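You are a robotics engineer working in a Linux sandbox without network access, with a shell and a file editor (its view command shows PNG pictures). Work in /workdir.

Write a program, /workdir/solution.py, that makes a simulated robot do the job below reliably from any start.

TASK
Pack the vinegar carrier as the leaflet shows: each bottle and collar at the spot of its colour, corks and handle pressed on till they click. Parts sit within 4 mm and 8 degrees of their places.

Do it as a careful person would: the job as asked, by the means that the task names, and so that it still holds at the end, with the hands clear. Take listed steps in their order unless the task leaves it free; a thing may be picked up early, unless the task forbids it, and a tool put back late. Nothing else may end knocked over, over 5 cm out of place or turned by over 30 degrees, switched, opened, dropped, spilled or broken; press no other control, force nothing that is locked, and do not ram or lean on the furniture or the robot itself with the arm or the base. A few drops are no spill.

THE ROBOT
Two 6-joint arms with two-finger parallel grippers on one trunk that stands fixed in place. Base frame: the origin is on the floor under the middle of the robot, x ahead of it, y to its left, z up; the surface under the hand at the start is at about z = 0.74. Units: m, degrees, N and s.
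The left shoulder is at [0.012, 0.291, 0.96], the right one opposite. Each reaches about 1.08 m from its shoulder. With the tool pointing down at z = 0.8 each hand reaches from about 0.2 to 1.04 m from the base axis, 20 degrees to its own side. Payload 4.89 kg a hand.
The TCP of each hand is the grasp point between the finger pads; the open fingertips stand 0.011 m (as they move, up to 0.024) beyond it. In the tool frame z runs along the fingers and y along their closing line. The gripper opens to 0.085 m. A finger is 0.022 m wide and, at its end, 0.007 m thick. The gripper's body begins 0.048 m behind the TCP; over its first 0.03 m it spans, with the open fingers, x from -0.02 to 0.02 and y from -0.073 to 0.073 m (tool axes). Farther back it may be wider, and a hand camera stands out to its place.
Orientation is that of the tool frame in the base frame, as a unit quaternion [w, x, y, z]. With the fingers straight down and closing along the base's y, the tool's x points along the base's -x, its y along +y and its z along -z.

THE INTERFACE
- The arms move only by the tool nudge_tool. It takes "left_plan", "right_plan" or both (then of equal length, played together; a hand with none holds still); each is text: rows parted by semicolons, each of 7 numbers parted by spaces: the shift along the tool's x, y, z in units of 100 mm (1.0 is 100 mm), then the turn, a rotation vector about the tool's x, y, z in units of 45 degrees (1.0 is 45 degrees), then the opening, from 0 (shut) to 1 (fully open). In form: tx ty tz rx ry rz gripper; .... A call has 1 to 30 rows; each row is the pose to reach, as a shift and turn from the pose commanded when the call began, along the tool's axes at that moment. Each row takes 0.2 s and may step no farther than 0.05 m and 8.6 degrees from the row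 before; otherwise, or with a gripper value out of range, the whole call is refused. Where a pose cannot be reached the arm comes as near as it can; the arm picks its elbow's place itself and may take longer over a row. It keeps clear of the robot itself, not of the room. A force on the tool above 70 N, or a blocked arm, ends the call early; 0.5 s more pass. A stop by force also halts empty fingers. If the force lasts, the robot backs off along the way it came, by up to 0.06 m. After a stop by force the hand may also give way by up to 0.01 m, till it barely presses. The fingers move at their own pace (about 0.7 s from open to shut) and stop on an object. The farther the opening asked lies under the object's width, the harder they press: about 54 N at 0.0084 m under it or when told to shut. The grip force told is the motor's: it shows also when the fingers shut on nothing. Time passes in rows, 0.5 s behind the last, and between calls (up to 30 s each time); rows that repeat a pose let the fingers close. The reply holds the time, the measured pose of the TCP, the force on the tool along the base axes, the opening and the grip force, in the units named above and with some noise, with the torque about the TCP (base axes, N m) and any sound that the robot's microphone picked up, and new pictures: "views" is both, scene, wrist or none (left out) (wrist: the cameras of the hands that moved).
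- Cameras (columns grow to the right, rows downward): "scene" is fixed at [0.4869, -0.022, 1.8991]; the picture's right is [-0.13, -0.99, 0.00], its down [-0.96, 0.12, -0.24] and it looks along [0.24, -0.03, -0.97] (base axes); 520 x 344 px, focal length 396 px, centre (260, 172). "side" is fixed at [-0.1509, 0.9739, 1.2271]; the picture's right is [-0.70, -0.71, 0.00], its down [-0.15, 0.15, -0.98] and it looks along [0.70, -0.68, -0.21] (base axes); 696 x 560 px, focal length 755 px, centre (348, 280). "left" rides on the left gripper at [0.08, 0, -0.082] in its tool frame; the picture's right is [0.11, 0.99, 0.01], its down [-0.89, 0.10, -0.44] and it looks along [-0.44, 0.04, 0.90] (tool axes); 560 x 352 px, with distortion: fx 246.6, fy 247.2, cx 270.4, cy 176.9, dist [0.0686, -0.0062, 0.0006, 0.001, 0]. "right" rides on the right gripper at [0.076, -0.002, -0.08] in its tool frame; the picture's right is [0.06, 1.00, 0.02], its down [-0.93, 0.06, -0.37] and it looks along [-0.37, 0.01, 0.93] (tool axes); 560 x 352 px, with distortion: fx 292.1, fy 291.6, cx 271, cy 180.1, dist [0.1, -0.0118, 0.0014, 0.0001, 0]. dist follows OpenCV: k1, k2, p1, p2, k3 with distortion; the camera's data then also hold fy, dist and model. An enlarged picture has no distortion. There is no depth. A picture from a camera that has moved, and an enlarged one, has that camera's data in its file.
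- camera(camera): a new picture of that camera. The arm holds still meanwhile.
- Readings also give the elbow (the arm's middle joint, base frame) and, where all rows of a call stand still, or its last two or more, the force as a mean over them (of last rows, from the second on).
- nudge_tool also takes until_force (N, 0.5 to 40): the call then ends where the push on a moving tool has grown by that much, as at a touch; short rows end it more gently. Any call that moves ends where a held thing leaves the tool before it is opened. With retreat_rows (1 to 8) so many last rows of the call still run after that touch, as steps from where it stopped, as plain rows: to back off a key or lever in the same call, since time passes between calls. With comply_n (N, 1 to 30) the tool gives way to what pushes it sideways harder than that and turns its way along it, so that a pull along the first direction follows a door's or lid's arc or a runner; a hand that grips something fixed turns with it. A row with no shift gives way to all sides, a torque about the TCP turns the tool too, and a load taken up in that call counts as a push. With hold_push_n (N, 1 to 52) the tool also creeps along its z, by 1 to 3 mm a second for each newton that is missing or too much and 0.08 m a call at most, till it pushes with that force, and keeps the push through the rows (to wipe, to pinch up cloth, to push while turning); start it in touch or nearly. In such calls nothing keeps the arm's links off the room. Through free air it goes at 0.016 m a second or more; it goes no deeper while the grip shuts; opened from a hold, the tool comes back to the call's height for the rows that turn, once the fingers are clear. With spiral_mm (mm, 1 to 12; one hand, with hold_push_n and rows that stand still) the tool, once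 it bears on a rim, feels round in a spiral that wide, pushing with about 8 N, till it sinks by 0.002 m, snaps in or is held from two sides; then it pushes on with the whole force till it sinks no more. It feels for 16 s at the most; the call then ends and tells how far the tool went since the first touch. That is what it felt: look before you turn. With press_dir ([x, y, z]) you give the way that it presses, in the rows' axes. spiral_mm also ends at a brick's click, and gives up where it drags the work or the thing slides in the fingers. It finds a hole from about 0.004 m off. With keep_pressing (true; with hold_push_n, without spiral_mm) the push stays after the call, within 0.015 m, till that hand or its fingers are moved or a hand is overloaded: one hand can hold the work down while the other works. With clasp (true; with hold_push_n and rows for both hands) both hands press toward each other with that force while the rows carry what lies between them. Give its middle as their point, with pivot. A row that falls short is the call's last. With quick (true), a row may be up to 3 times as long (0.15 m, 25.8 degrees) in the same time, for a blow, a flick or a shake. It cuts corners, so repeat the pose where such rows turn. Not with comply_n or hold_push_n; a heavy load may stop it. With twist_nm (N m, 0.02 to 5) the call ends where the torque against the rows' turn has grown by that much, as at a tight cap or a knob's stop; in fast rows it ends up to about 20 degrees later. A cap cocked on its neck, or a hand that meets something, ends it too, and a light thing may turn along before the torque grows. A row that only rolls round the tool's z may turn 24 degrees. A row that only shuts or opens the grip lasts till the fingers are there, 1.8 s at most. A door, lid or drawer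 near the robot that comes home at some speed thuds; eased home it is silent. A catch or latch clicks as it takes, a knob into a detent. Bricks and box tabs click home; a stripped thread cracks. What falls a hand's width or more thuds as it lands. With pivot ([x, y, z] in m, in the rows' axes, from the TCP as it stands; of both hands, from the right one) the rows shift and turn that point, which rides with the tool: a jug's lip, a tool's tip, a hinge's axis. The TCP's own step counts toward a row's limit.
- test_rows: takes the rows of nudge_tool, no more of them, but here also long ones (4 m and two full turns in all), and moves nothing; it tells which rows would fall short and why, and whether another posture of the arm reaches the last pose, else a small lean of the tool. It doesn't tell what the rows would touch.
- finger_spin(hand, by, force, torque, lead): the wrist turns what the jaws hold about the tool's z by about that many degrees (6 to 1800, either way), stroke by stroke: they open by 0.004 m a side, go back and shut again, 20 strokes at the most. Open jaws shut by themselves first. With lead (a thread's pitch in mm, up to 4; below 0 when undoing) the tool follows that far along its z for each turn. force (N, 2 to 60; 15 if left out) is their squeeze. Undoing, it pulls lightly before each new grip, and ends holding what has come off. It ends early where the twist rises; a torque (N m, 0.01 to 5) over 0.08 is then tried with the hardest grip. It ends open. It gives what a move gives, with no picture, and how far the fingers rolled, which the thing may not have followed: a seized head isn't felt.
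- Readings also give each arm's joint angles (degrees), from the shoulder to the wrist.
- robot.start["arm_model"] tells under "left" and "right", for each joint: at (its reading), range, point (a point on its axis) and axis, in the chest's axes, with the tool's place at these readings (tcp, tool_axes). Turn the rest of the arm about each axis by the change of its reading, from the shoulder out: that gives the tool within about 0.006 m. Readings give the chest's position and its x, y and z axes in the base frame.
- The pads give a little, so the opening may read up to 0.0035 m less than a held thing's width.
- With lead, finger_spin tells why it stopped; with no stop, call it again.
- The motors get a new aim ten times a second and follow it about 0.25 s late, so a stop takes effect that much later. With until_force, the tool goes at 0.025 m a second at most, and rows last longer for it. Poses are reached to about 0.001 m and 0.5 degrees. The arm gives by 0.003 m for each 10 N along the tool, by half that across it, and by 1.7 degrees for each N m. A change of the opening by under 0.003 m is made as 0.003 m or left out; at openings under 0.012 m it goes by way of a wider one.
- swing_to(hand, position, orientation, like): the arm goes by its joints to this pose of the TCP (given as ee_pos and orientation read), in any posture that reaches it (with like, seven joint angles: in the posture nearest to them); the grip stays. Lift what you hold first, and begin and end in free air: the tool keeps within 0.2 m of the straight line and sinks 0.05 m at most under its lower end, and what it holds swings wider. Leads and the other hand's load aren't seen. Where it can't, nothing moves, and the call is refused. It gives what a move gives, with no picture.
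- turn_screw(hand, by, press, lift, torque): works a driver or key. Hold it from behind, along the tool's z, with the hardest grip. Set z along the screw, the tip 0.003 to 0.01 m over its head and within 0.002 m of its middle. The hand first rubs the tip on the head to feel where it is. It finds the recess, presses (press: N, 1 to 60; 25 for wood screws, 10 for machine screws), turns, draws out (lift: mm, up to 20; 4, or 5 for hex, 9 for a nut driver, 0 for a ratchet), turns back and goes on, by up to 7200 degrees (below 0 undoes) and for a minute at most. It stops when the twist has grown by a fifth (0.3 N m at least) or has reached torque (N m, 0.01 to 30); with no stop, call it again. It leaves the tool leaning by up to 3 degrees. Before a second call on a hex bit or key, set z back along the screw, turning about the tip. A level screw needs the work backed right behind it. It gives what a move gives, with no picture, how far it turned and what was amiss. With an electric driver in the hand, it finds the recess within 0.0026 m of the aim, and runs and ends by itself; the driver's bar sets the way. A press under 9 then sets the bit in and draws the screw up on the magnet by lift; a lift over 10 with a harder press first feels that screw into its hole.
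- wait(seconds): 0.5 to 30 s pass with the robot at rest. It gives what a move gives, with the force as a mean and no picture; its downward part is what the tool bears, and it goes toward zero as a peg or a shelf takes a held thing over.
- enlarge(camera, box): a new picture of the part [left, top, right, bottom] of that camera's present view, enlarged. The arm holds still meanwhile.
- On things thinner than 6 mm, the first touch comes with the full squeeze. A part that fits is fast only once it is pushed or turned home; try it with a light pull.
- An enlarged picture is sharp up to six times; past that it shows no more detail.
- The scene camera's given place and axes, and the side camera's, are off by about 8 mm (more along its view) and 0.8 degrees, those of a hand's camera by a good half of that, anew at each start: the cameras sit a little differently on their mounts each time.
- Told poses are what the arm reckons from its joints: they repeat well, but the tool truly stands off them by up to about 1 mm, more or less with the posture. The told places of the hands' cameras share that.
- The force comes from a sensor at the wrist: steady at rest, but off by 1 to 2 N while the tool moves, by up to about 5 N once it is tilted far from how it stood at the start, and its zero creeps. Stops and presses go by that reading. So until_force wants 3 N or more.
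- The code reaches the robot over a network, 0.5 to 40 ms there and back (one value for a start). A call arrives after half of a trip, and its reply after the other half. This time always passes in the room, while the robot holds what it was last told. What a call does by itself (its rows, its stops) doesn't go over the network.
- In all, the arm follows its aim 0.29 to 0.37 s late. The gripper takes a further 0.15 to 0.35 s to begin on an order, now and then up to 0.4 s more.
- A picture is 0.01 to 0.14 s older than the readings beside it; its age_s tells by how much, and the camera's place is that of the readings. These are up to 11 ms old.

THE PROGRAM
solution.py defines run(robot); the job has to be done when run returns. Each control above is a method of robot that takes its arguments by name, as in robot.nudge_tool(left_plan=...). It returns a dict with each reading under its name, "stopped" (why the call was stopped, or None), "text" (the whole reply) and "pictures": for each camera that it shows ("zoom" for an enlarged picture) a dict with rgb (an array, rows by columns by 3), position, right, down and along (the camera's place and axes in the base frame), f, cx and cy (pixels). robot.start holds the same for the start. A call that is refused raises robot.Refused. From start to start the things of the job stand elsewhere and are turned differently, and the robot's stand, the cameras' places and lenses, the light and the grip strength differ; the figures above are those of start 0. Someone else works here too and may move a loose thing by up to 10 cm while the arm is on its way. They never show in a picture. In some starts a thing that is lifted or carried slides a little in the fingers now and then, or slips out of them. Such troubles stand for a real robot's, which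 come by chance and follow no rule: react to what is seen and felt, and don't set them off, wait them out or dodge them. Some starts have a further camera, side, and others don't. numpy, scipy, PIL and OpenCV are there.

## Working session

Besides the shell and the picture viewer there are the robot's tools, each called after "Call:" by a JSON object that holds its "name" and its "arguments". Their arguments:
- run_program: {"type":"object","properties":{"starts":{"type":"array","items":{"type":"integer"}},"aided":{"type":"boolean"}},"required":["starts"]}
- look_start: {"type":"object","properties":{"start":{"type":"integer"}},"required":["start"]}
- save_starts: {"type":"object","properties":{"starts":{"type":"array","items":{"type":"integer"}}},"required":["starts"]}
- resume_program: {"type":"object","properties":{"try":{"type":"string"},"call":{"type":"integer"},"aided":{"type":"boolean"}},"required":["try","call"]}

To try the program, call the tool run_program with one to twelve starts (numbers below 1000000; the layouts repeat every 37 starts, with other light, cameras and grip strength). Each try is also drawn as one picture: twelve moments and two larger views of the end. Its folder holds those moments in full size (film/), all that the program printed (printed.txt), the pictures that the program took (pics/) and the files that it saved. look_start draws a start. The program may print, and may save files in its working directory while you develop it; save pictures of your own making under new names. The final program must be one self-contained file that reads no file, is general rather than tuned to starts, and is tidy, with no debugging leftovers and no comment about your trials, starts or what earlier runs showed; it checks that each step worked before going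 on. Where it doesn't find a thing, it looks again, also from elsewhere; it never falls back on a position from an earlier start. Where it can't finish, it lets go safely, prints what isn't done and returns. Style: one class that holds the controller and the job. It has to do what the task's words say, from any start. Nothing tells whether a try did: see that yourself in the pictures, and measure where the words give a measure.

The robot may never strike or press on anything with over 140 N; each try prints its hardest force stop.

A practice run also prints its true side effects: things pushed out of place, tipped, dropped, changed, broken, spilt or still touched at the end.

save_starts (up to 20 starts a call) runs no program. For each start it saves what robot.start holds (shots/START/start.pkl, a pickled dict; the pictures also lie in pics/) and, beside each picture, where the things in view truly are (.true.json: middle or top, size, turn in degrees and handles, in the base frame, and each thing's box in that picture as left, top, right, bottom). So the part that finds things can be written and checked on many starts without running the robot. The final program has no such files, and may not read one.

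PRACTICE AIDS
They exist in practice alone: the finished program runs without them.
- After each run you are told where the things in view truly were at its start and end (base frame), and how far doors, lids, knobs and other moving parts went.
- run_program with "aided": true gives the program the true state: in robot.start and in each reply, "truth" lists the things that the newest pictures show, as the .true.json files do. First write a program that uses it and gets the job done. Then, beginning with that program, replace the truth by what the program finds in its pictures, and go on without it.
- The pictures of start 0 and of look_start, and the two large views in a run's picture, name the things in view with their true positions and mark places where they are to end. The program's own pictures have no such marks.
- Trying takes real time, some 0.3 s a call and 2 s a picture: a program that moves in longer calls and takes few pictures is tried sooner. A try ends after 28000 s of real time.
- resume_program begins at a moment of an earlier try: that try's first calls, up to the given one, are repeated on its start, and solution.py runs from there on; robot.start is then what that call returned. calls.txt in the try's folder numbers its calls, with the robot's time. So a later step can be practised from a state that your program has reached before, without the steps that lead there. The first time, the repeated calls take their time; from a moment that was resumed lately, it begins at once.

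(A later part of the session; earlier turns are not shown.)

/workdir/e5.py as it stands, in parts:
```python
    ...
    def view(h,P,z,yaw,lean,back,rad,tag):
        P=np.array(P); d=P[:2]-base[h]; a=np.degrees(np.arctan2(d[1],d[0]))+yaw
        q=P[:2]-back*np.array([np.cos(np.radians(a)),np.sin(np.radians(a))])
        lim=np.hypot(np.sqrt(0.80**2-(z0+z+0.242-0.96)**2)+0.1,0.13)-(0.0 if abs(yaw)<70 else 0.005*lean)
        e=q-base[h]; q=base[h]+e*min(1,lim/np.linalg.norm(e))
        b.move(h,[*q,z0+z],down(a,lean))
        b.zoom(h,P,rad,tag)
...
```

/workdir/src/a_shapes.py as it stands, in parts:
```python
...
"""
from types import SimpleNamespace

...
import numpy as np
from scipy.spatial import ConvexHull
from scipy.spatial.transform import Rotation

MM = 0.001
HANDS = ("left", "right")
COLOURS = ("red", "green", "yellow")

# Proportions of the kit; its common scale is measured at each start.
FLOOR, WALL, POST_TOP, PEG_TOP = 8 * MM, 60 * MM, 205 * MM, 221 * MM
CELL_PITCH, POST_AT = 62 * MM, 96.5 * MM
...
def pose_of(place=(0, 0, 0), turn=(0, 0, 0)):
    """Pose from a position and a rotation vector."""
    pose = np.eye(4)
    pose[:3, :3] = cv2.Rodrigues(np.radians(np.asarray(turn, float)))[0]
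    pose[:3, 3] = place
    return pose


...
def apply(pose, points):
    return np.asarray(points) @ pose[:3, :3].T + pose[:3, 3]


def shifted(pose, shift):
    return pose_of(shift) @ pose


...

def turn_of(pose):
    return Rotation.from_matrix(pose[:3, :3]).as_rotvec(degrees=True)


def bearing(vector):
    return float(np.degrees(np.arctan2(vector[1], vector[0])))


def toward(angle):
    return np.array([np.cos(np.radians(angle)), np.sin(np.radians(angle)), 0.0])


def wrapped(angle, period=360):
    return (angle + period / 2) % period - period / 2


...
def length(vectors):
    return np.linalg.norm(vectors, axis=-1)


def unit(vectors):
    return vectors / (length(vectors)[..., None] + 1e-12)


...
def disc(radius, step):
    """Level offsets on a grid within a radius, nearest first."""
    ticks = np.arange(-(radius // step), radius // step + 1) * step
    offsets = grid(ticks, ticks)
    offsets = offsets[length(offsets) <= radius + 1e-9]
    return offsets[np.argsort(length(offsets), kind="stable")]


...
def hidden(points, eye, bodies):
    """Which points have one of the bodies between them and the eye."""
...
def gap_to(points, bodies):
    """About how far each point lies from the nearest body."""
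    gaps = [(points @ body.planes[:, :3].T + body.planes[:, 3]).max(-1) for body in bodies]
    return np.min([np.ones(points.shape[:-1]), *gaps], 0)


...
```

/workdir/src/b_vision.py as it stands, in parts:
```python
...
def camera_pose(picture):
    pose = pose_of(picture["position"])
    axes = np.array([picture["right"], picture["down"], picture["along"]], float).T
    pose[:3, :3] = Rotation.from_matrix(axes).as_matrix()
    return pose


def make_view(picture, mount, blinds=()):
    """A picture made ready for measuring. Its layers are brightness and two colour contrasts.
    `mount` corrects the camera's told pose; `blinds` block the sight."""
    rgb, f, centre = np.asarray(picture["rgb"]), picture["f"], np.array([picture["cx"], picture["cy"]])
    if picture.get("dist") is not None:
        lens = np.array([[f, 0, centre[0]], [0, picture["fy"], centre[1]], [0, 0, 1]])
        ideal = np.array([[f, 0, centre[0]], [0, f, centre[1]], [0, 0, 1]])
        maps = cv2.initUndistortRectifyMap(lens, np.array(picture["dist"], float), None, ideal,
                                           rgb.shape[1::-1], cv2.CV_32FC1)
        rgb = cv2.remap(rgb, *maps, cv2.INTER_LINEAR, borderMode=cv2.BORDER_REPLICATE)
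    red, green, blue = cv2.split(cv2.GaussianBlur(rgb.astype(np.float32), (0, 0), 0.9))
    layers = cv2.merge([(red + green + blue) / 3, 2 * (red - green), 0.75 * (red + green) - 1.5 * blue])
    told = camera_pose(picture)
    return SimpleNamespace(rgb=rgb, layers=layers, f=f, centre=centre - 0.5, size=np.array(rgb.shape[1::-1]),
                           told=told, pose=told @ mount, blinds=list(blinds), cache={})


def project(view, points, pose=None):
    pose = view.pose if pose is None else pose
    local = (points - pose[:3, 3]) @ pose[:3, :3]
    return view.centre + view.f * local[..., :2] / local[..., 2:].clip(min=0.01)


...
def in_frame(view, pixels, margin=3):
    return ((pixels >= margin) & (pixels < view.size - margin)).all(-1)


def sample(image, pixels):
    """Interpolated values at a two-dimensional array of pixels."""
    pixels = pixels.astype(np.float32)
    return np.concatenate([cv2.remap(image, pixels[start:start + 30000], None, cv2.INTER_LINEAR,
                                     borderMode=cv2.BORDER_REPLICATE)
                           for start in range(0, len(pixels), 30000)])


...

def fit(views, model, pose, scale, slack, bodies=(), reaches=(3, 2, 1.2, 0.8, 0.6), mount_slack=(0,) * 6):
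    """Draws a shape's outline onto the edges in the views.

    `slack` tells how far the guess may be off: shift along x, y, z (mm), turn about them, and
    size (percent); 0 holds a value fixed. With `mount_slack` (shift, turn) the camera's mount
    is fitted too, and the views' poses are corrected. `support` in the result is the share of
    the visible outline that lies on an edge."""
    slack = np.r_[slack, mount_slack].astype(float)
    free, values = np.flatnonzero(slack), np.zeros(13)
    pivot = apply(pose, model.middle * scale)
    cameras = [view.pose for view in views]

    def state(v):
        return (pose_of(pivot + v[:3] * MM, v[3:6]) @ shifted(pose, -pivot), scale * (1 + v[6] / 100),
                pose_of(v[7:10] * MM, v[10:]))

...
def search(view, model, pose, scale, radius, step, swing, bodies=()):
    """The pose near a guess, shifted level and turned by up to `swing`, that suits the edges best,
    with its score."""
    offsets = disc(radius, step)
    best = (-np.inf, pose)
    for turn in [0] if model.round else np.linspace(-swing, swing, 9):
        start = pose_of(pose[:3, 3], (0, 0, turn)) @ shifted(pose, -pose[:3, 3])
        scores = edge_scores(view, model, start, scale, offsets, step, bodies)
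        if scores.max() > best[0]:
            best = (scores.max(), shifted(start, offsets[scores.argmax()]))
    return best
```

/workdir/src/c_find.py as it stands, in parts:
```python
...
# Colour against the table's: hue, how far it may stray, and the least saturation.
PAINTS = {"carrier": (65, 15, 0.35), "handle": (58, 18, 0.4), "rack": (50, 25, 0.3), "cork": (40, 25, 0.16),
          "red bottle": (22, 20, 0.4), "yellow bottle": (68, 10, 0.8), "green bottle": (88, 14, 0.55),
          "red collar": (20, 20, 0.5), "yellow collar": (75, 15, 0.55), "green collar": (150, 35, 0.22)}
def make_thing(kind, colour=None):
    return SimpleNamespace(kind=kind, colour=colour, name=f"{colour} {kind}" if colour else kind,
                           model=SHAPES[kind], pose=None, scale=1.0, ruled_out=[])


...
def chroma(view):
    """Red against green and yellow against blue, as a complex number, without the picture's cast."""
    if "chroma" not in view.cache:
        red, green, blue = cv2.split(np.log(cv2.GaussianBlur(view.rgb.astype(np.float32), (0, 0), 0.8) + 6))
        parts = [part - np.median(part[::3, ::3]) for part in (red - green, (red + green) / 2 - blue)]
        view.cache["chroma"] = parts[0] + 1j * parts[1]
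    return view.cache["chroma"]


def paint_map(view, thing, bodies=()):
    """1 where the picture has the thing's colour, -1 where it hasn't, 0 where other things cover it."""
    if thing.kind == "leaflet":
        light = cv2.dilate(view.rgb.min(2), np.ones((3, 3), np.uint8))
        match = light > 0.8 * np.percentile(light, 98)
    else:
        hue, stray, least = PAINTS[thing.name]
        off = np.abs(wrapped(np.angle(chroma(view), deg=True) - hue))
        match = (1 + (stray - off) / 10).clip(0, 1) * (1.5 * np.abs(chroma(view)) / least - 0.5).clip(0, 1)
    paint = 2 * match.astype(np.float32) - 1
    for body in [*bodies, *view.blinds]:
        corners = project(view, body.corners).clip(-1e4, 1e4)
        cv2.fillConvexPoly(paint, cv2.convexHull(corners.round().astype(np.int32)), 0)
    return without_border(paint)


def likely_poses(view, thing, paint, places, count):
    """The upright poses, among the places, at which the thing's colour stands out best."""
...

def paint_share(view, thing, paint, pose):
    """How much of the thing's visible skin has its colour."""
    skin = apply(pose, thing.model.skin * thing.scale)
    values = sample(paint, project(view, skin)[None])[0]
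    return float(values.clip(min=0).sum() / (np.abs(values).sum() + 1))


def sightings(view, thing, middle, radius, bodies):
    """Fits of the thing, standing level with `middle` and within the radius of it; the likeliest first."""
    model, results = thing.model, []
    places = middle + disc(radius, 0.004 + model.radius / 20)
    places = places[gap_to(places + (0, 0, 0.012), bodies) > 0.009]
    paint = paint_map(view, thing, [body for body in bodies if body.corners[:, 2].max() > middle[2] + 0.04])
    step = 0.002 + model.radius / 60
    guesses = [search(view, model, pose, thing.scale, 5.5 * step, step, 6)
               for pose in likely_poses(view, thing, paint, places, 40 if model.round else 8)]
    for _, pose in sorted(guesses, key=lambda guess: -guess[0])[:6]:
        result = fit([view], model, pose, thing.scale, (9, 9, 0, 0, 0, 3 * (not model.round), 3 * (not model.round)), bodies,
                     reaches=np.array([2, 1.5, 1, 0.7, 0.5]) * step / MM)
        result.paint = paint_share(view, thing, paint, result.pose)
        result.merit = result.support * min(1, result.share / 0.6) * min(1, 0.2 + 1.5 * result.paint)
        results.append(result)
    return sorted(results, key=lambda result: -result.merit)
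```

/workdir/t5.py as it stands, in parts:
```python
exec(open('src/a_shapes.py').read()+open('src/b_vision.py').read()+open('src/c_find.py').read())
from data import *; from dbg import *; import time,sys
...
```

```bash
            self.hover(hand, self.lookout(hand, place, bearing(place - hand.foot) + turn), TRAVEL + 0.05)
            self.spot(hand)
        if not thing.known:
            raise RuntimeError(f"the {thing.name} is not to be seen")

    def nearest_hand(self, place):
        return min(self.hands, key=lambda hand: length((place - hand.foot)[:2]))

    def lookout(self, hand, place, heading):
        """A pose for looking that the arm can take, as near as may be to the one asked for."""
        out = (place - hand.foot) * (1, 1, 0)
        tool = tool_pose(hand.foot + unit(out) * min(length(out), EASY_REACH + 0.05), heading)
        twist = arm_for(hand, tool).twist
        return turned_in_place(tool, (0, 0, np.clip(twist, -155, 155) - twist))

    # ------------------------------------------------------------ getting ready

    def feel_table(self, hand):
        """Touches the table at a free place; tells its height."""
        places = grid(np.arange(0.48, 0.8, 0.02), np.arange(-0.3, 0.3, 0.02))
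        room = self.room(places).clip(max=0.05) + self.room(places, above=0.04).clip(max=0.13)
        cost = length(places - (0.5, 0.1 * hand.side, 0)) - 10 * room
        for _ in range(3):
            place = places[cost.argmin()]
            hand.opening = 0.0
            self.hover(hand, tool_pose(place, 0))
            self.go(hand, tool_pose(place + (0, 0, self.table + tip_reach(0) + 0.03), 0))
            touched = self.lower(hand, self.table + tip_reach(0) - 0.03, 4, pace=0.0025) > 0.004
            height = self.tool(hand)[2, 3] - tip_reach(0)
            self.rise(hand)
            if touched and height < self.table + 0.02:
                self.on_table.append(place)
                return height
            cost[places[:, 0] < place[0] + 0.05] = np.inf
        raise RuntimeError("the table was not felt")

    def calibrate(self, hand):
        """Measures the table's height, the camera's mount, the kit's size and the carrier's pose."""
        first = not any(other.calibrated for other in self.hands)
        rise = np.array([0, 0, self.feel_table(hand) - self.table])
        if first:
            self.shift_scene(rise)
        else:
            hand.bias, hand.aim = hand.bias - rise, shifted(hand.aim, -rise)
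        hand.opening = FULL_OPENING
        carrier, views = self.carrier, []
        self.hover(hand, self.lookout(hand, carrier.pose[:3, 3], bearing(carrier.pose[:3, 3] - hand.foot)))
        seen = carrier.pose
        if not self.measure(hand, carrier, 0.04):
            carrier.known = False
            raise RuntimeError("the carrier is not where it was seen")
        yaw, stations = heading_of(carrier.pose), []
        for turn, ahead, aside, height in ((90, -0.08, 0, 0), (-90, -0.08, 0, 0), (0, 0.02, 0.06, 0.06),
                                           (180, 0.02, 0.06, 0.02)):
            place = carrier.pose[:3, 3] + ahead * toward(yaw + turn) + aside * toward(yaw + turn + 90)
            stations.append((self.lookout(hand, place, yaw + turn), TRAVEL + height))
        for tool, height in sorted(stations, key=lambda station: arm_for(hand, station[0]).twist):
            self.hover(hand, tool, height)
            views.append(self.look_at(hand, carrier, carrier.pose, 0.015))
        bodies = bodies_of(self.others(carrier))
        result = fit(views, carrier.model, carrier.pose, carrier.scale, (10, 10, 0, 0, 0, 3, 3 if first else 0.05),
                     bodies, (12, 10, 8, 6, 4, 3, 2, 1.5, 1.2, 1, 0.8), mount_slack=(3, 3, 7, 0.4, 0.4, 0.4))
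        if result.support < 0.6:
            raise RuntimeError("the views of the carrier do not agree")
        if first:
            self.shift_scene(result.pose[:3, 3] - seen[:3, 3])
        hand.mount, hand.calibrated, carrier.pose = hand.mount @ result.mount, True, result.pose
        for thing in [carrier, *self.parts]:
            thing.scale = result.scale
        self.read_spots(views)

    def shift_scene(self, shift):
        """Corrects the scene camera, and all that it has seen, by what a hand has measured."""
        self.table += shift[2]
        self.scene.bias = self.scene.bias + shift
        for thing in self.others():
            thing.pose = shifted(thing.pose, shift)

    def read_spots(self, views):
        for view in views:
            votes = spot_votes(view, self.carrier, bodies_of(self.others(self.carrier)))
            ranked = sorted(votes, key=votes.get, reverse=True)
            if ranked and votes[ranked[0]] > max(0.5, votes[ranked[1]] + 0.15):
                self.front, self.order = ranked[0]

    def seek_spots(self):
        """Looks at the carrier's walls from further places until the spots are read."""
        middle, yaw = self.carrier.pose[:3, 3], heading_of(self.carrier.pose)
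        for turn in (90, -90, 55, -55, 125, -125):
            if self.order:
                return
            place = middle - 0.14 * toward(yaw + turn)
            hand = self.nearest_hand(place)
            self.hover(hand, self.lookout(hand, place, yaw + turn))
            if self.measure(hand, self.carrier, 0.01):
                self.read_spots([self.look_at(hand, self.carrier, self.carrier.pose, 0.005)])
        if not self.order:
            raise RuntimeError("the coloured spots could not be read")

    # ------------------------------------------------------------ planning

    def grasps(self, thing, hand, lean):
        """Poses of the TCP that grip the thing where it stands."""
        _, tips = np.array(GRIPS[thing.kind]) * thing.scale
        yaw, tools = heading_of(thing.pose), []
        if thing.kind == "carrier":
            options = [(end * POST_AT * thing.scale, yaw + turn) for end in (-1, 1) for turn in (-90, 90)]
        else:
            options = [(0, yaw + turn) for turn in range(0, 360, 15 if thing.model.round else 180)]
        for along, heading in options:
            tool = tool_pose(apply(thing.pose, (along, 0, tips + 0.011 * np.sin(np.radians(lean)))), heading)
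            ways = [bearing(tool[:3, 3] - hand.foot)] if thing.kind == "handle" else []
            for way in [heading, heading + 180, *ways] if lean else [0]:
                tools.append(leaned(tool, way, lean) @ pose_of((0, 0, -tip_reach(0))))
        return tools

    def delivery(self, hand, part, grip):
        """The pose of the TCP that puts the part in its place, the fingers across the carrier; or None."""
        place, tools = self.place_of(part), []
        for turn in (0, 180):
            spin = turn - (heading_of(inverse(grip)) if part.model.round else 0)
            tool = place @ pose_of(turn=(0, 0, spin)) @ inverse(grip)
            if reaches(hand, tool) and reaches(hand, shifted(tool, (0, 0, 0.08))):
                tools.append(tool)
        posts = self.obstacles(part, part.base, above=0.19 * part.scale)
        tools = [tool for tool in tools if tilt_of(tool) > 172 or clearance(hand, tool, 0.045, posts) > 0.004]
        return min(tools, key=lambda tool: abs(arm_for(hand, tool).twist), default=None)

    def choose_grasp(self, thing, hands, deliver):
        """The hand and pose that grip the thing with most room and least lean; or None."""
        opening = GRIPS[thing.kind][0] * thing.scale + GRIP_ROOM
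        obstacles = self.obstacles(thing)
        for lean in (0, 8, 16, 24, 32):
            options = []
            for hand in hands:
                for tool in self.grasps(thing, hand, lean):
                    if not (reaches(hand, tool) and reaches(hand, shifted(tool, (0, 0, 0.06)))):
                        continue
                    if deliver and self.delivery(hand, thing, inverse(tool) @ thing.pose) is None:
                        continue
                    gap = clearance(hand, tool, opening, obstacles)
                    if gap > 0.004:
                        cost = abs(arm_for(hand, tool).twist) / 150 + apart(tool, hand.aim) + 0.02 / min(gap, 0.025)
                        options.append((cost, hand, tool))
            if options:
                return min(options, key=lambda option: option[0])[1:]
        return None

    def shared(self, points):
        """Whether both hands reach the points with ease."""
        return np.all([length((points - hand.foot)[..., :2]) < EASY_REACH for hand in self.hands], axis=0)

    def free_place(self, thing):
        """The nearest pose on the table where the thing has room and both hands reach it."""
        model, offsets = thing.model, disc(0.6, 0.015)
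        rim = grid(*(np.linspace(-half, half, int(half / 0.012) + 2) for half in model.half[:2] * thing.scale))
        work = grid((-CELL_PITCH, CELL_PITCH) if thing is self.carrier else (0,), (0,))
        best = (np.inf, None)
        for turn in (0,) if model.round else (0, -12, 12, -24, 24, -50, 50, 90):
            pose = pose_of((*thing.pose[:2, 3], self.table), (0, 0, heading_of(thing.pose) + turn))
            shifts = offsets[self.shared(apply(pose, work) + offsets[:, None] + (0.015, 0, 0)).all(1)]
            shifts = shifts[self.over_table(apply(pose, rim) + shifts[:, None]).all(1)]
            points = apply(pose, rim) + shifts[:, None]
            gap = np.minimum(self.room(points, thing).min(1), self.room(points, thing, above=0.04).min(1) - 0.012)
            cost = length(shifts) + (turn / 90) ** 2 + 150 * (0.05 - gap).clip(min=0) ** 2
            cost[gap < 0.012] = np.inf
            for index in np.argsort(cost):
                if cost[index] >= best[0]:
                    break
                goal = shifted(pose, shifts[index])
                swept = np.vstack([apply(step, rim) for step in between(thing.pose, goal, 0.015)])
                if thing is not self.carrier or self.room(swept, thing, above=0.04).min() > 0.01:
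                    best = (cost[index], goal)
        if best[1] is None:
            raise RuntimeError(f"there is no free place for the {thing.name}")
        return best[1]

    def bottle_way(self, hand, end):
        """A corner by way of which the held bottle gets to a place around all tall things,
        the way's cost, and the least gap on it."""
        bottle = hand.held
        start, end = (hand.aim @ hand.grip)[:3, 3] * (1, 1, 0), end * (1, 1, 0)
        corners = (start + end) / 2 + disc(0.32, 0.02)
        ways = np.concatenate([np.linspace(start, corners, 25), np.linspace(corners, end, 25)])
        steps = length(np.diff(ways, axis=0))
        gaps = self.room(ways[1:], bottle, above=0.04) - BOTTLE_RADIUS * bottle.scale
        out = length((ways[1:] - hand.foot)[..., :2])
        limit = max(EASY_REACH, out[0].max())
        strain = 300 * ((out - limit).clip(min=0) + (0.35 - out).clip(min=0))
        costs = (steps * (1 + 30 * np.exp(-gaps / 0.007) + strain)).sum(0)
        best = costs.argmin()
        return corners[best], costs[best], gaps[:, best].min()

    # ------------------------------------------------------------ taking and carrying

    def pick(self, thing, deliver):
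        """Takes the thing from the table; tells the hand, or None if no grip suits."""
        hands = [hand for hand in self.hands if hand.calibrated]
        for _ in range(4):
            self.find(thing)
            choice = self.choose_grasp(thing, hands, deliver)
            if choice is None:
                return None
            hand, tool = choice
            hand.opening = GRIPS[thing.kind][0] * thing.scale + GRIP_ROOM
            self.hover(hand, tool)
            thing.known = self.measure(hand, thing, 0.025)
            self.review(hand)
            choice = self.choose_grasp(thing, [hand], deliver) if thing.known else None
            if choice and self.close_in(hand, thing, inverse(choice[1]) @ thing.pose):
                self.grip(hand, thing)
                return hand
        raise RuntimeError(f"the {thing.name} could not be reached")

    def close_in(self, hand, thing, grip):
        """Brings the open fingers around the thing, with a last look from just over it."""
        top = (2 * thing.model.half[2] - GRIPS[thing.kind][1]) * thing.scale
        seen = thing.pose
        self.hover(hand, seen @ inverse(grip))
        self.go(hand, shifted(seen @ inverse(grip), (0, 0, top + 0.025)))
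        if not self.measure(hand, thing, 0.008) or apart(seen, thing.pose) > 0.006:
            self.rise(hand)
            return False
        tool = thing.pose @ inverse(grip)
        self.go(hand, shifted(tool, (0, 0, top + 0.006)))
        if self.lower(hand, tool[2, 3], 6) > 0.002:
            self.rise(hand)
            return False
        return True

    def grip(self, hand, thing):
        """Shuts the fingers on the thing: hard, but only lightly on a thin collar."""
        width = GRIPS[thing.kind][0] * thing.scale
        if thing.kind == "collar":
            for squeeze in (1.6 * MM, 2.4 * MM, 3.2 * MM):
                opening, force = self.set_fingers(hand, width - squeeze)
                if force > 3:
                    break
                self.set_fingers(hand, width + 0.004)
        else:
            opening, force = self.set_fingers(hand, 0)
        if force < 3 or abs(opening - width) > 0.005:
            self.set_fingers(hand, width + GRIP_ROOM)
            raise RuntimeError(f"the fingers missed the {thing.name}")
        grip = inverse(self.tool(hand)) @ thing.pose
        pinched = apply(inverse(grip), (0, 0, tip_reach(0)))
        if thing.kind != "carrier":
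            grip = shifted(grip, (0, -apply(grip, pinched * (0, 0, 1))[1], 0))
        hand.held, hand.grip = thing, grip

    def still_holds(self, hand):
        width = GRIPS[hand.held.kind][0] * hand.held.scale
        return self.now[f"{hand.name}_opening"] > width - 0.006 and self.now[f"{hand.name}_grip_force"] > 1.5

    def check_grip(self, hand):
        """Measures how the held thing sits in the fingers."""
        thing = hand.held
        if not self.still_holds(hand):
            raise RuntimeError(f"the {thing.name} has left the fingers")
        tool = self.tool(hand)
        view = self.look_at(hand, thing, tool @ hand.grip, 0.008)
        result = fit([view], thing.model, tool @ hand.grip, thing.scale, (2, 0.3, 0.3, 0.3, 3, 0, 0),
                     reaches=(4, 3, 2, 1.2, 0.8, 0.6), axes=tool[:3, :3])
        if result.support < 0.4:
            raise RuntimeError(f"the {thing.name} sits askew in the fingers")
        hand.grip = inverse(tool) @ result.pose

    def carry(self, hand, tool):
        """Carries the held thing to over a pose of the TCP: small things high, tall things low."""
        thing = hand.held
        if thing.kind not in ("bottle", "carrier"):
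            self.hover(hand, tool)
            return
        lift, corners = 0.045, []
        if thing.kind == "bottle":
            corner, _, gap = self.bottle_way(hand, (tool @ hand.grip)[:3, 3])
            corners = [shifted(hand.aim, corner - (hand.aim @ hand.grip)[:3, 3])]
            if gap < 0.002:
                lift, corners = PEG_TOP * thing.scale + 0.015, []
        height = hand.aim[2, 3] - (hand.aim @ hand.grip)[2, 3] + self.table + lift
        height = max(height, hand.aim[2, 3])
        self.go(hand, *[at_height(pose, height) for pose in (hand.aim, *corners, tool)], pace=0.025)

    def release(self, hand):
        thing, hand.held = hand.held, None
        thing.pose = self.tool(hand) @ hand.grip
        self.set_fingers(hand, GRIPS[thing.kind][0] * thing.scale + GRIP_ROOM)
        self.rise(hand)

    def set_down(self, hand):
        """Stands the held thing on a free place that both hands reach."""
        thing = hand.held
        thing.pose = self.tool(hand) @ hand.grip
        place = self.free_place(thing)
        if thing.model.round:
            tool = place @ inverse(hand.grip)
            options = [place @ pose_of(turn=(0, 0, turn - arm_for(hand, tool).twist)) for turn in range(-90, 91, 30)]
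            place = max(options, key=lambda pose: clearance(hand, pose @ inverse(hand.grip), 0.05, self.obstacles(thing)))
        tool = place @ inverse(hand.grip)
        self.carry(hand, tool)
        self.go(hand, shifted(tool, (0, 0, 0.035)))
        if self.lower(hand, tool[2, 3] - 0.004, 4) > 0.012:
            self.go(hand, shifted(tool, (0, 0, 0.045)))
            raise RuntimeError(f"something lies under the {thing.name}")
        self.release(hand)
        thing.known = self.measure(hand, thing, 0.015, place)

    def bring_near(self, thing):
        self.find(thing)
        self.free_place(thing)
        hand = self.pick(thing, deliver=False)
        if hand is None:
            raise RuntimeError(f"no grip reaches the {thing.name}")
        self.set_down(hand)

    # ------------------------------------------------------------ packing

    def line_up(self, hand, part, offset):
        """The pose of the TCP that holds the part off its place by an offset in the carrier's axes."""
        tool = self.delivery(hand, part, hand.grip)
        if tool is None:
            raise RuntimeError(f"this grip does not get the {part.name} to its place")
        return shifted(tool, self.carrier.pose[:3, :3] @ offset)

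    def locate(self, hand, thing):
        """Measures the carrier, or a bottle in it, anew."""
        if not self.measure(hand, thing, 0.008):
            self.carrier.known = False
            self.spot(hand)
            raise RuntimeError(f"the {thing.name} is not where it was")

    def enter_bottle(self, hand, bottle):
        """Brings the bottle in over a long wall, between the posts."""
        inward = -0.003 * (self.order.index(bottle.colour) - 1)
        over = (WALL - FLOOR) * bottle.scale + 0.012
        doors = [np.array([inward, side * 0.075 * bottle.scale, over]) for side in (-1, 1)]
        door = min(doors, key=lambda offset: self.bottle_way(hand, apply(self.place_of(bottle), offset))[1])
        self.carry(hand, self.line_up(hand, bottle, door))
        door[2] = max(over, hand.aim[2, 3] - self.line_up(hand, bottle, (0, 0, 0))[2, 3])
        self.go(hand, self.line_up(hand, bottle, door))
        self.check_grip(hand)
        self.locate(hand, self.carrier)
        self.go(hand, *[self.line_up(hand, bottle, offset) for offset in
                        (door, door * (1, 0, 1), (inward, 0, over), (0, 0, over - 0.004))], pace=0.015)

    def enter_neck(self, hand, part):
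        """Brings a collar or a cork to just over its bottle's mouth."""
        mouth = (BOTTLE_HEIGHT - COLLAR_SEAT if part.kind == "collar" else CORK_STEM) * part.scale
        self.carry(hand, self.line_up(hand, part, (0, 0, 0)))
        self.check_grip(hand)
        self.locate(hand, part.base)
        self.go(hand, self.line_up(hand, part, (0, 0, mouth + 0.035)))
        self.locate(hand, part.base)
        self.check_grip(hand)
        self.go(hand, self.line_up(hand, part, (0, 0, mouth + 0.004)), pace=0.015)
        if self.lower(hand, hand.aim[2, 3] - 0.01, 4, pace=0.0012) > 0.002:
            self.rise(hand)
            raise RuntimeError(f"the {part.name} met the bottle's rim")

    def enter_handle(self, hand, handle):
        """Brings the handle to just over the pegs, after a look at them from beside it."""
        self.carry(hand, self.line_up(hand, handle, (0, 0.06, 0)))
        self.locate(hand, self.carrier)
        self.check_grip(hand)
        over = self.line_up(hand, handle, (0, 0, (PEG_TOP - POST_TOP) * handle.scale + 0.005))
        self.go(hand, at_height(over, hand.aim[2, 3]), over, pace=0.02)

    def seat(self, hand, part):
        """Puts the held part in its place and lets go."""
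        {"bottle": self.enter_bottle, "handle": self.enter_handle}.get(part.kind, self.enter_neck)(hand, part)
        above = hand.aim
        home = self.line_up(hand, part, (0, 0, 0))[2, 3]
        self.clicks = 0
        short = self.lower(hand, home - 0.003, {"bottle": 5, "collar": 4}.get(part.kind, 10), pace=0.003) - 0.003
        if short > 0.006:
            self.go(hand, shifted(above, (0, 0, 0.008)))
            raise RuntimeError(f"the {part.name} stopped {short / MM:.0f} mm over its place")
        self.release(hand)
        part.pose, part.seated = self.place_of(part), True

    def press(self, part):
        """Presses a cork or the handle with the shut fingertips until it clicks."""
        top = 2 * part.model.half[2] * part.scale
        grip = inverse(tool_pose((0, 0, top + tip_reach(0)), 0))
        hands = [hand for hand in self.hands if self.delivery(hand, part, grip) is not None]
        if not hands:
            raise RuntimeError(f"the {part.name} is out of reach")
        hand = min(hands, key=lambda hand: apart(hand.aim, part.pose))
        hand.opening = 0.0
        self.hover(hand, self.delivery(hand, part, grip))
        for along in (0, 0) if part.kind == "cork" else (0, -0.075, 0.075):
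            tool = self.delivery(hand, part, grip) @ pose_of((along * part.scale, 0, 0))
            self.go(hand, shifted(tool, (0, 0, 0.012)))
            if self.lower(hand, tool[2, 3] - 0.008, 5) < 0.004:
                self.rise(hand)
                raise RuntimeError(f"the {part.name} was not felt in its place")
            self.play(hand, [hand.aim] * 8, hold_push_n=52)
            self.go(hand, shifted(tool, (0, 0, 0.012)))
            if self.clicks:
                break
        self.rise(hand)
        if not self.clicks:
            raise RuntimeError(f"the {part.name} did not click")

    def pack(self, part):
        hand = next((hand for hand in self.hands if hand.held), None)
        if not part.seated:
            if hand is None:
                self.find(self.carrier)
                hand = self.pick(part, deliver=True)
            if hand is None:
                self.bring_near(part)
                hand = self.pick(part, deliver=True)
            if hand is None:
                raise RuntimeError(f"no grip gets the {part.name} to its place")
            self.seat(hand, part)
            if not self.measure(hand, part, 0.005) or apart(part.pose, self.place_of(part)) > 0.004:
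                print(f"{part.name} not seen in place")
        if part.kind in ("cork", "handle") and not self.clicks:
            self.press(part)
        part.done = True

    def recover(self, give_up):
        """After a failed step: notes a lost load, and sets down one that won't go in."""
        for hand in self.hands:
            if hand.held:
                self.set_fingers(hand, hand.opening)
                if not self.still_holds(hand):
                    hand.held.known = False
                    self.release(hand)
                elif give_up or not self.carrier.known:
                    self.set_down(hand)

    def persist(self, step, *arguments):
        for attempt in range(6):
            try:
                if attempt:
                    self.recover(give_up=attempt == 3)
                return step(*arguments)
            except RuntimeError as trouble:
                print(f"Trying again: {trouble}")
        raise RuntimeError("a step keeps failing")

    def prepare(self):
        self.find(self.carrier)
        first = self.nearest_hand(self.carrier.pose[:3, 3])
        if not first.calibrated:
            self.calibrate(first)
        for part in self.parts:
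            self.find(part)
        if not self.shared(apply(self.carrier.pose, grid((-CELL_PITCH, CELL_PITCH), (0,)))).all():
            self.bring_near(self.carrier)
            self.find(self.carrier)
        for hand in self.hands:
            if not hand.calibrated:
                self.calibrate(hand)
        self.seek_spots()

    def run(self):
        try:
            self.persist(self.prepare)
            bottles = sorted(self.bottles, key=lambda bottle: apart(bottle.pose, self.carrier.pose))
            for part in bottles + self.parts[3:]:
                self.persist(self.pack, part)
        except (RuntimeError, self.robot.Refused) as trouble:
            print(f"Stopping: {trouble}")
        try:
            self.recover(give_up=True)
            for hand in self.hands:
                self.park(hand)
        except (RuntimeError, self.robot.Refused) as trouble:
            print(f"The hands are not clear: {trouble}")
        left = [part.name for part in self.parts if not part.done]
        print(f"Not done: {', '.join(left)}." if left else "The carrier is packed.")


def run(robot):
    Packer(robot).run()
E
cat > debug_tail.py <<'E'


# ======================= development only
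import pickle, time, traceback
np.set_printoptions(precision=1, suppress=True, linewidth=200)
_fit = fit
_last = {}
def fit(views, *a, **k):
    r = _fit(views, *a, **k); _last.update(r=r, views=views, args=a); return r
_make_view = make_view
def make_view(picture, *a, **k):
    v = _make_view(picture, *a, **k); v.picture = picture; return v
_N = {'red bottle': 'rasp', 'green bottle': 'tarr', 'yellow bottle': 'honey', 'red collar': 'red neck', 'green collar': 'green neck', 'yellow collar': 'yellow neck'}
class Debug(Packer):
    def __init__(s, robot):
        s.f = open('log.txt', 'w'); s.moves = []; s.views = []; s.n = 0; s.calls = 0; s.truth = []
        for name in ('camera', 'enlarge', 'nudge_tool'):
            def wrap(fn):
                def g(**k):
                    r = fn(**k); s.calls += 1
                    if r.get('pictures') and r.get('truth') is not None: s.truth = r['truth']
                    return r
                return g
            setattr(robot, name, wrap(getattr(robot, name)))
        super().__init__(robot)
    def log(s, *a):
        print('%3d %5.1f' % (s.calls, s.now['clock']), *a, file=s.f, flush=True)
    def err(s, t, pose):
        T = [x for x in s.truth if _N.get(t.name, t.name) in x['name']]
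        if not T: return ''
        c = apply(pose, t.model.middle * t.scale); x = min(T, key=lambda x: length(c - x['centre']))
        return 'err %s tilt %s' % ((c - x['centre']) * 1000, x.get('tilt')) + ('' if t.model.round else ' yaw %.1f' % wrapped(heading_of(pose) - x['yaw'], 180))
    def draw(s, tag):
        r = _last['r']
        for k, v in enumerate(_last['views']):
            im = (v.rgb * 1.3).clip(0, 255).astype(np.uint8).copy()
            if len(r.shown) == len(_last['views']):
                e = r.shown[k]; ok = e.clear * (np.abs(e.off) < np.maximum(0.0006 * e.density, 1)) > 0.5
                for p, o in zip(e.pixels, ok): cv2.circle(im, (int(p[0] * 16), int(p[1] * 16)), 20, (0, 255, 255) if o else (255, 0, 255), -1, cv2.LINE_AA, 4)
            cv2.imwrite('m%03d_%s%s.jpg' % (s.calls, tag.replace(' ', '_'), k or ''), im[..., ::-1])
    def look(s, camera, points=None):
        v = super().look(camera, points)
        p = dict(v.picture); p['rgb'] = cv2.imencode('.png', np.asarray(p['rgb']))[1]
        s.views.append(dict(call=s.calls, cam=camera.name, pic=p, mount=camera.mount, bias=camera.bias, truth=s.truth, table=s.table,
                            tool=None if camera is s.scene else s.tool(camera), opening=s.now.get(camera.name + '_opening'), grip=getattr(camera, 'grip', None),
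                            things=[(t.name, t.pose, t.scale, t.known, t.seated) for t in s.things]))
        return v
    def play(s, hand, poses, **o):
        before = hand.aim; r = super().play(hand, poses, **o); n = s.now; h = hand.name
        s.moves.append(dict(call=s.calls, hand=h, step=inverse(before) @ poses[-1], told=s.tool(hand), goal=poses[-1], rows=len(poses), stopped=n['stopped'], o=o, held=hand.held and hand.held.kind, force=n[h + '_wrist_force']))
        t = s.tool(hand)
        s.log('  move', h[0], len(poses), t[:3, 3] * 1000, 'off', (t - poses[-1])[:3, 3] * 1000, turn_of(t @ inverse(poses[-1])), 'F', n[h + '_wrist_force'], 'op %.1f/%.1f g %.0f' % (n[h + '_opening'] * 1000, hand.opening * 1000, n[h + '_grip_force']), o or '', n.get('heard') or '',
              (n['stopped'] or '')[:150].replace('the force on the tool changed by as much as was asked', 'touch').split('; the comm')[0], 'REACH' if 'reach' in n['text'] else '')
        return r
    def measure(s, camera, thing, doubt, guess=None):
        g = thing.pose if guess is None else guess
        ok = super().measure(camera, thing, doubt, guess); r = _last['r']
        s.log('measure', camera.name, thing.name, ok, 'sup %.2f sh %.2f' % (r.support, r.share), r.pose[:3, 3] * 1000, 'd', (r.pose - g)[:2, 3] * 1000, s.err(thing, r.pose)); s.draw(thing.name)
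        return ok
    def check_grip(s, hand):
        g = hand.grip; _last.clear()
        try: return super().check_grip(hand)
        finally:
            if _last:
                r = _last['r']; t = hand.held; m = t.model.middle * t.scale; G = inverse(s.tool(hand)) @ r.pose
                s.log('grip', t.name, 'sup %.2f sh %.2f' % (r.support, r.share), apply(G, m) * 1000, 'd', (apply(G, m) - apply(g, m)) * 1000, turn_of(G @ inverse(g)), s.err(t, r.pose)); s.draw('held ' + t.name)
    def calibrate(s, hand):
        try: super().calibrate(hand)
        finally:
            r = _last['r']; s.draw('calib')
            s.log('calib', hand.name, 'sup %.2f' % r.support, 'scale %.4f' % r.scale, r.mount[:3, 3] * 1000, turn_of(r.mount), 'table %.4f' % s.table, hand.bias * 1000, s.scene.bias * 1000, s.front, s.order, s.err(s.carrier, r.pose))
    def pack(s, part):
        s.log('== pack', part.name)
        try: super().pack(part)
        except RuntimeError as e: s.log('!! ', e); raise
    def bring_near(s, thing):
        s.log('== bring', thing.name); print('bring', thing.name); super().bring_near(thing)
def run(robot):
    d = Debug(robot)
    try: d.run()
    except Exception: traceback.print_exc()
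    print('calls', d.calls, 'clock', d.now['clock'], 'cpu %.0f' % time.process_time())
    pickle.dump(dict(moves=d.moves, views=d.views), open('log.pkl', 'wb'))
E
cat > build.sh <<'E'
#!/bin/sh
cd /workdir
cat src/*.py > final.py
if [ "$1" = final ]; then cp final.py solution.py; else cat final.py debug_tail.py > solution.py; fi
python3 -c "import solution"
E
chmod +x build.sh && ./build.sh && cat > t7.py <<'E'
from final import *
import pickle
np.set_printoptions(precision=3,suppress=True)
ims=[]
for s in (2,10):
    st=pickle.load(open(f'shots/{s}/start.pkl','rb'))
    p=Packer(SimpleNamespace(start=st)); v=make_view(st['pictures']['side']); im=v.rgb.copy()
    for h in p.hands:
        a=arm_for(h,h.aim); print(a.swing,a.twist,a.joints[3],st[h.name+'_joint angles'],st[h.name+'_elbow'], arm_for(h,turned_in_place(h.aim,(0,0,30))).twist)
        c,r=arm_spheres(h,h.aim,0.085)
        for q,k in zip(project(v,c),r*pixels_per_metre(v,c)): cv2.circle(im,tuple(q.round().astype(int).tolist()),int(round(k)),(255,255,0),1)
    ims.append(im)
from data import sheet
sheet(ims,2,780,'v/a.png')
E
python3 t7.py
```

```text
  File "<stdin>", line 86
    match = (1 + (stray - np.abs(wrapped(hues - hue))) / 10).clip(0, 1) * (1.5 * strengths / least - 0.5).clip(0, 1)''')
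                                                                                                                    ^
SyntaxError: unterminated triple-quoted string literal (detected at line 90)
Traceback (most recent call last):
  File "/workdir/t7.py", line 7, in <module>
    p=Packer(SimpleNamespace(start=st)); v=make_view(st['pictures']['side']); im=v.rgb.copy()
  File "/workdir/final.py", line 667, in __init__
    self.scene = self.make_camera("scene")
                 ~~~~~~~~~~~~~~~~^^^^^^^^^
  File "/workdir/final.py", line 684, in make_camera
    return SimpleNamespace(name=name, lens=make_view(self.robot.start["pictures"][name]),
                                           ~~~~~~~~~^^^^^^^^^^^^^^^^^^^^^^^^^^^^^^^^^^^^
TypeError: make_view() missing 1 required positional argument: 'mount'
```

View /workdir/v/a.png

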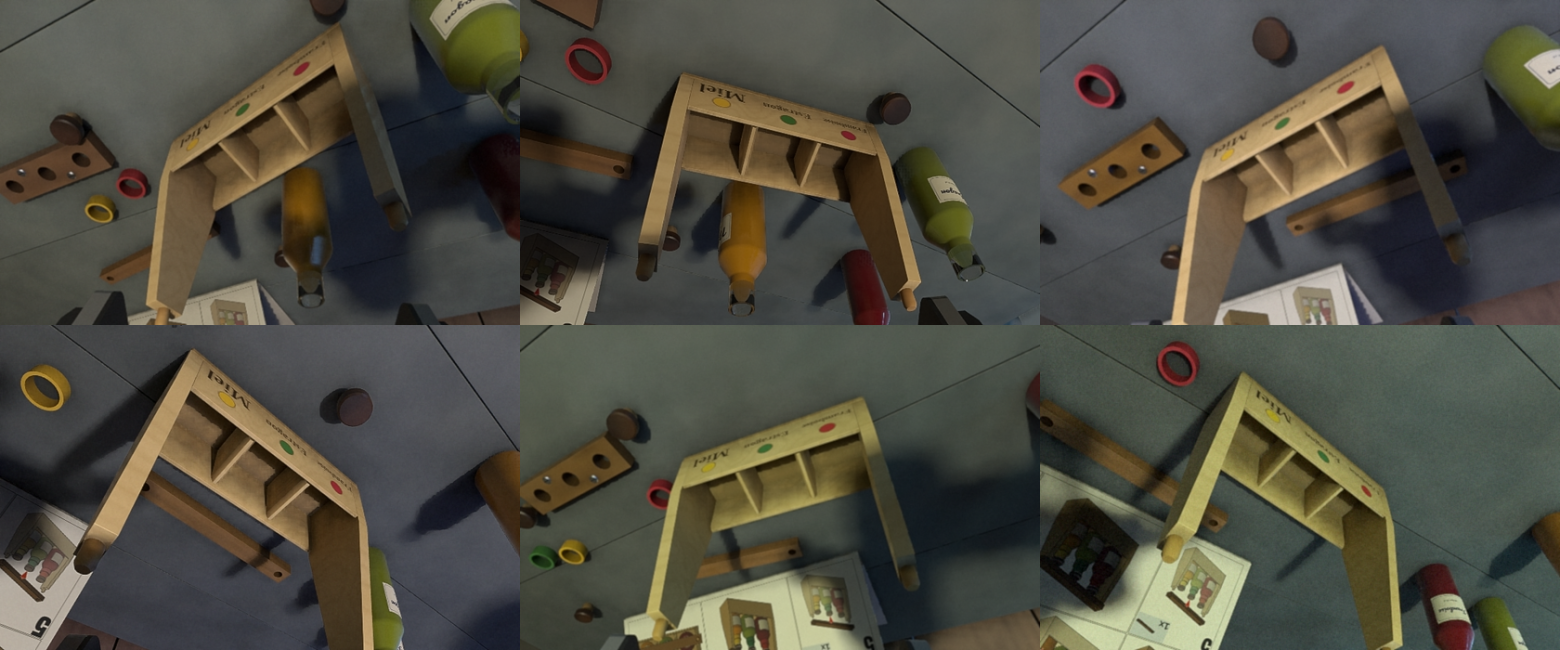

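```bash
cd /workdir && cat > ed.py <<'E'
def sub(path, *pairs):
    s=open(path).read()
    for a,b in zip(pairs[::2],pairs[1::2]):
        if s.count(a)!=1: print('!!! count',s.count(a),repr(a[:70]))
        s=s.replace(a,b)
    open(path,'w').write(s)
def cut(path, start, end, new):
    s=open(path).read(); a=s.index(start); b=s.index(end,a+1) if end else len(s)
    open(path,'w').write(s[:a]+new+s[b:])
E
python3 - <<'E'
from ed import *
sub('src/a_shapes.py','def turn_of(pose):','''def turned_in_place(pose, turn):
    return pose_of(pose[:3, 3], turn) @ shifted(pose, -pose[:3, 3])


def turn_of(pose):''','def unit(vectors):','''def apart(a, b):
    """Level distance between two poses."""
    return length(a[:2, 3] - b[:2, 3])


def unit(vectors):''','HANDS = ("left", "right")\n','',"60 * MM, 205 * MM","61 * MM, 204.5 * MM","from types import","from itertools import permutations\nfrom types import","import ConvexHull\n","import ConvexHull, cKDTree\n")
sub('src/b_vision.py',"start = pose_of(pose[:3, 3], (0, 0, turn)) @ shifted(pose, -pose[:3, 3])","start = turned_in_place(pose, (0, 0, turn))",
'def make_view(picture, mount, blinds=()):','def make_view(picture, mount=np.eye(4), bias=(0, 0, 0), blinds=()):',"`mount` corrects the camera","`mount` and `bias` correct the camera",
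'    told = camera_pose(picture)\n','',"told=told, pose=told @ mount,","pose=shifted(camera_pose(picture), bias) @ mount,",
'reaches=(3, 2, 1.2, 0.8, 0.6), mount_slack','reaches=(3, 2, 1.2, 0.8, 0.6), axes=np.eye(3),\n        mount_slack',
"shift along x, y, z (mm)","shift along the axes (mm)",
'''        return (pose_of(pivot + v[:3] * MM, v[3:6]) @ shifted(pose, -pivot), scale * (1 + v[6] / 100),
                pose_of(v[7:10] * MM, v[10:]))''','''        return (pose_of(pivot + axes @ v[:3] * MM, axes @ v[3:6]) @ shifted(pose, -pivot),
                scale * (1 + v[6] / 100), pose_of(v[7:10] * MM, v[10:]))''')
sub('src/c_find.py','"cork": (40, 25, 0.16)','"cork": (32, 32, 0.16)','"yellow bottle": (68, 10, 0.8), "green bottle": (88, 14, 0.55)','"yellow bottle": (74, 20, 0.55), "green bottle": (82, 20, 0.55)',
"ruled_out=[])","hue=0.0, known=False, seated=False, done=False)","as a complex number, without the picture's cast","without the picture's colour cast","parts[0] + 1j * parts[1]","cv2.merge(parts)",
'''        off = np.abs(wrapped(np.angle(chroma(view), deg=True) - hue))
        match = (1 + (stray - off) / 10).clip(0, 1) * (1.5 * np.abs(chroma(view)) / least - 0.5).clip(0, 1)''','''        strengths, hues = cv2.cartToPolar(*cv2.split(chroma(view)), angleInDegrees=True)
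        off = np.abs(wrapped(hues - hue))
        match = (1 + (stray - off) / 10).clip(0, 1) * (1.5 * strengths / least - 0.5).clip(0, 1)''')
cut('src/c_find.py','def paint_share',None,'''def sightings(view, thing, middle, radius, bodies):
    """Fits of the thing, standing level with `middle` and within the radius of it, the likeliest first.
    Each has a `merit` for its outline and colour, and the `hue` that was seen."""
    model, results = thing.model, []

    def free(places):
        return gap_to(places + (0, 0, 0.012), bodies) > 0.007

    places = middle + disc(radius, 0.004 + model.radius / 20)
    paint = paint_map(view, thing, [body for body in bodies if body.corners[:, 2].max() > middle[2] + 0.04])
    step = 0.002 + model.radius / 60
    guesses = [search(view, model, pose, thing.scale, 5.5 * step, step, 6)
               for pose in likely_poses(view, thing, paint, places[free(places)], 40 if model.round else 8)]
    guesses = sorted((guess for guess in guesses if free(guess[1][:3, 3])), key=lambda guess: -guess[0])
    for _, pose in guesses[:6]:
        slack = (9, 9, 0, 0, 0, 0, 0) if model.round else (9, 9, 0, 0, 0, 3, 3)
        result = fit([view], model, pose, thing.scale, slack, bodies, np.array([2, 1.5, 1, 0.7, 0.5]) * step / MM)
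        skin = project(view, apply(result.pose, model.skin * result.scale))[None]
        painted = sample(paint, skin)[0]
        share = painted.clip(min=0).sum() / (np.abs(painted).sum() + 1)
        result.hue = bearing(painted.clip(min=0) @ sample(chroma(view), skin)[0])
        result.merit = result.support * min(1, result.share / 0.6) * min(1, 0.2 + 1.5 * share)
        results.append(result)
    results.sort(key=lambda result: -result.merit)
    return [result for index, result in enumerate(results)
            if all(apart(result.pose, better.pose) > 0.008 for better in results[:index])]


def spot_votes(view, carrier, bodies):
    """For each long wall in view, how clearly it shows each order of the coloured spots."""
    hues = {"red": 0, "green": 175, "yellow": 80}
    patch = disc(3 * MM, MM)[:, (0, 2, 1)]
    eye, votes = view.pose[:3, 3], {}
    for side in (-1, 1):
        spots = np.array([(cell * CELL_PITCH, side * 34.5 * MM, 43 * MM) for cell in (-1, 0, 1)])
        points = [apply(carrier.pose, (spots[:, None] + patch + (beside, 0, 0)) * carrier.scale)
                  for beside in (0, -16 * MM, 16 * MM)]
        pixels = [project(view, patches) for patches in points]
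        if side * unit(eye - points[0][1, 0]) @ carrier.pose[:3, 1] > 0.15:
            shown = in_frame(view, pixels[0][:, 0]) & ~hidden(points[0][:, 0], eye, [*view.blinds, *bodies])
            spot, before, after = (np.median(sample(chroma(view), patches), axis=1) for patches in pixels)
            contrast = (spot - (before + after) / 2) * shown[:, None]
            for order in permutations(COLOURS):
                votes[side, order] = sum(min(0.3, seen @ toward(hues[colour])[:2])
                                         for colour, seen in zip(order, contrast))
    return votes
''')
E
./build.sh && python3 t7.py
```

```text
-21.887613749089255 21.88757411011871 [0.152 0.383 1.373] [21.9, 13.5, 0.0, 84.9, 98.5, 90.0, 21.9] [0.1502, 0.376, 1.373] 51.90710830891477
-13.432370166436428 13.432370166436433 [-0.024 -0.4    1.376] [-13.5, -11.8, 0.0, 107.1, 95.3, 90.0, -13.5] [-0.023, -0.3929, 1.3759] 43.43237016643643
-6.670023302008625 6.670023302008627 [0.178 0.406 1.368] [6.6, 16.2, 0.0, 82.5, 98.7, 90.0, 6.6] [0.177, 0.399, 1.368] 36.67002330200862
-7.656616986645851 7.542025465816847 [ 0.193 -0.438  1.363] [-7.6, 18.5, 0.0, 84.6, 103.1, 90.0, -7.6] [0.194, -0.4311, 1.363] 37.542025465816835
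```

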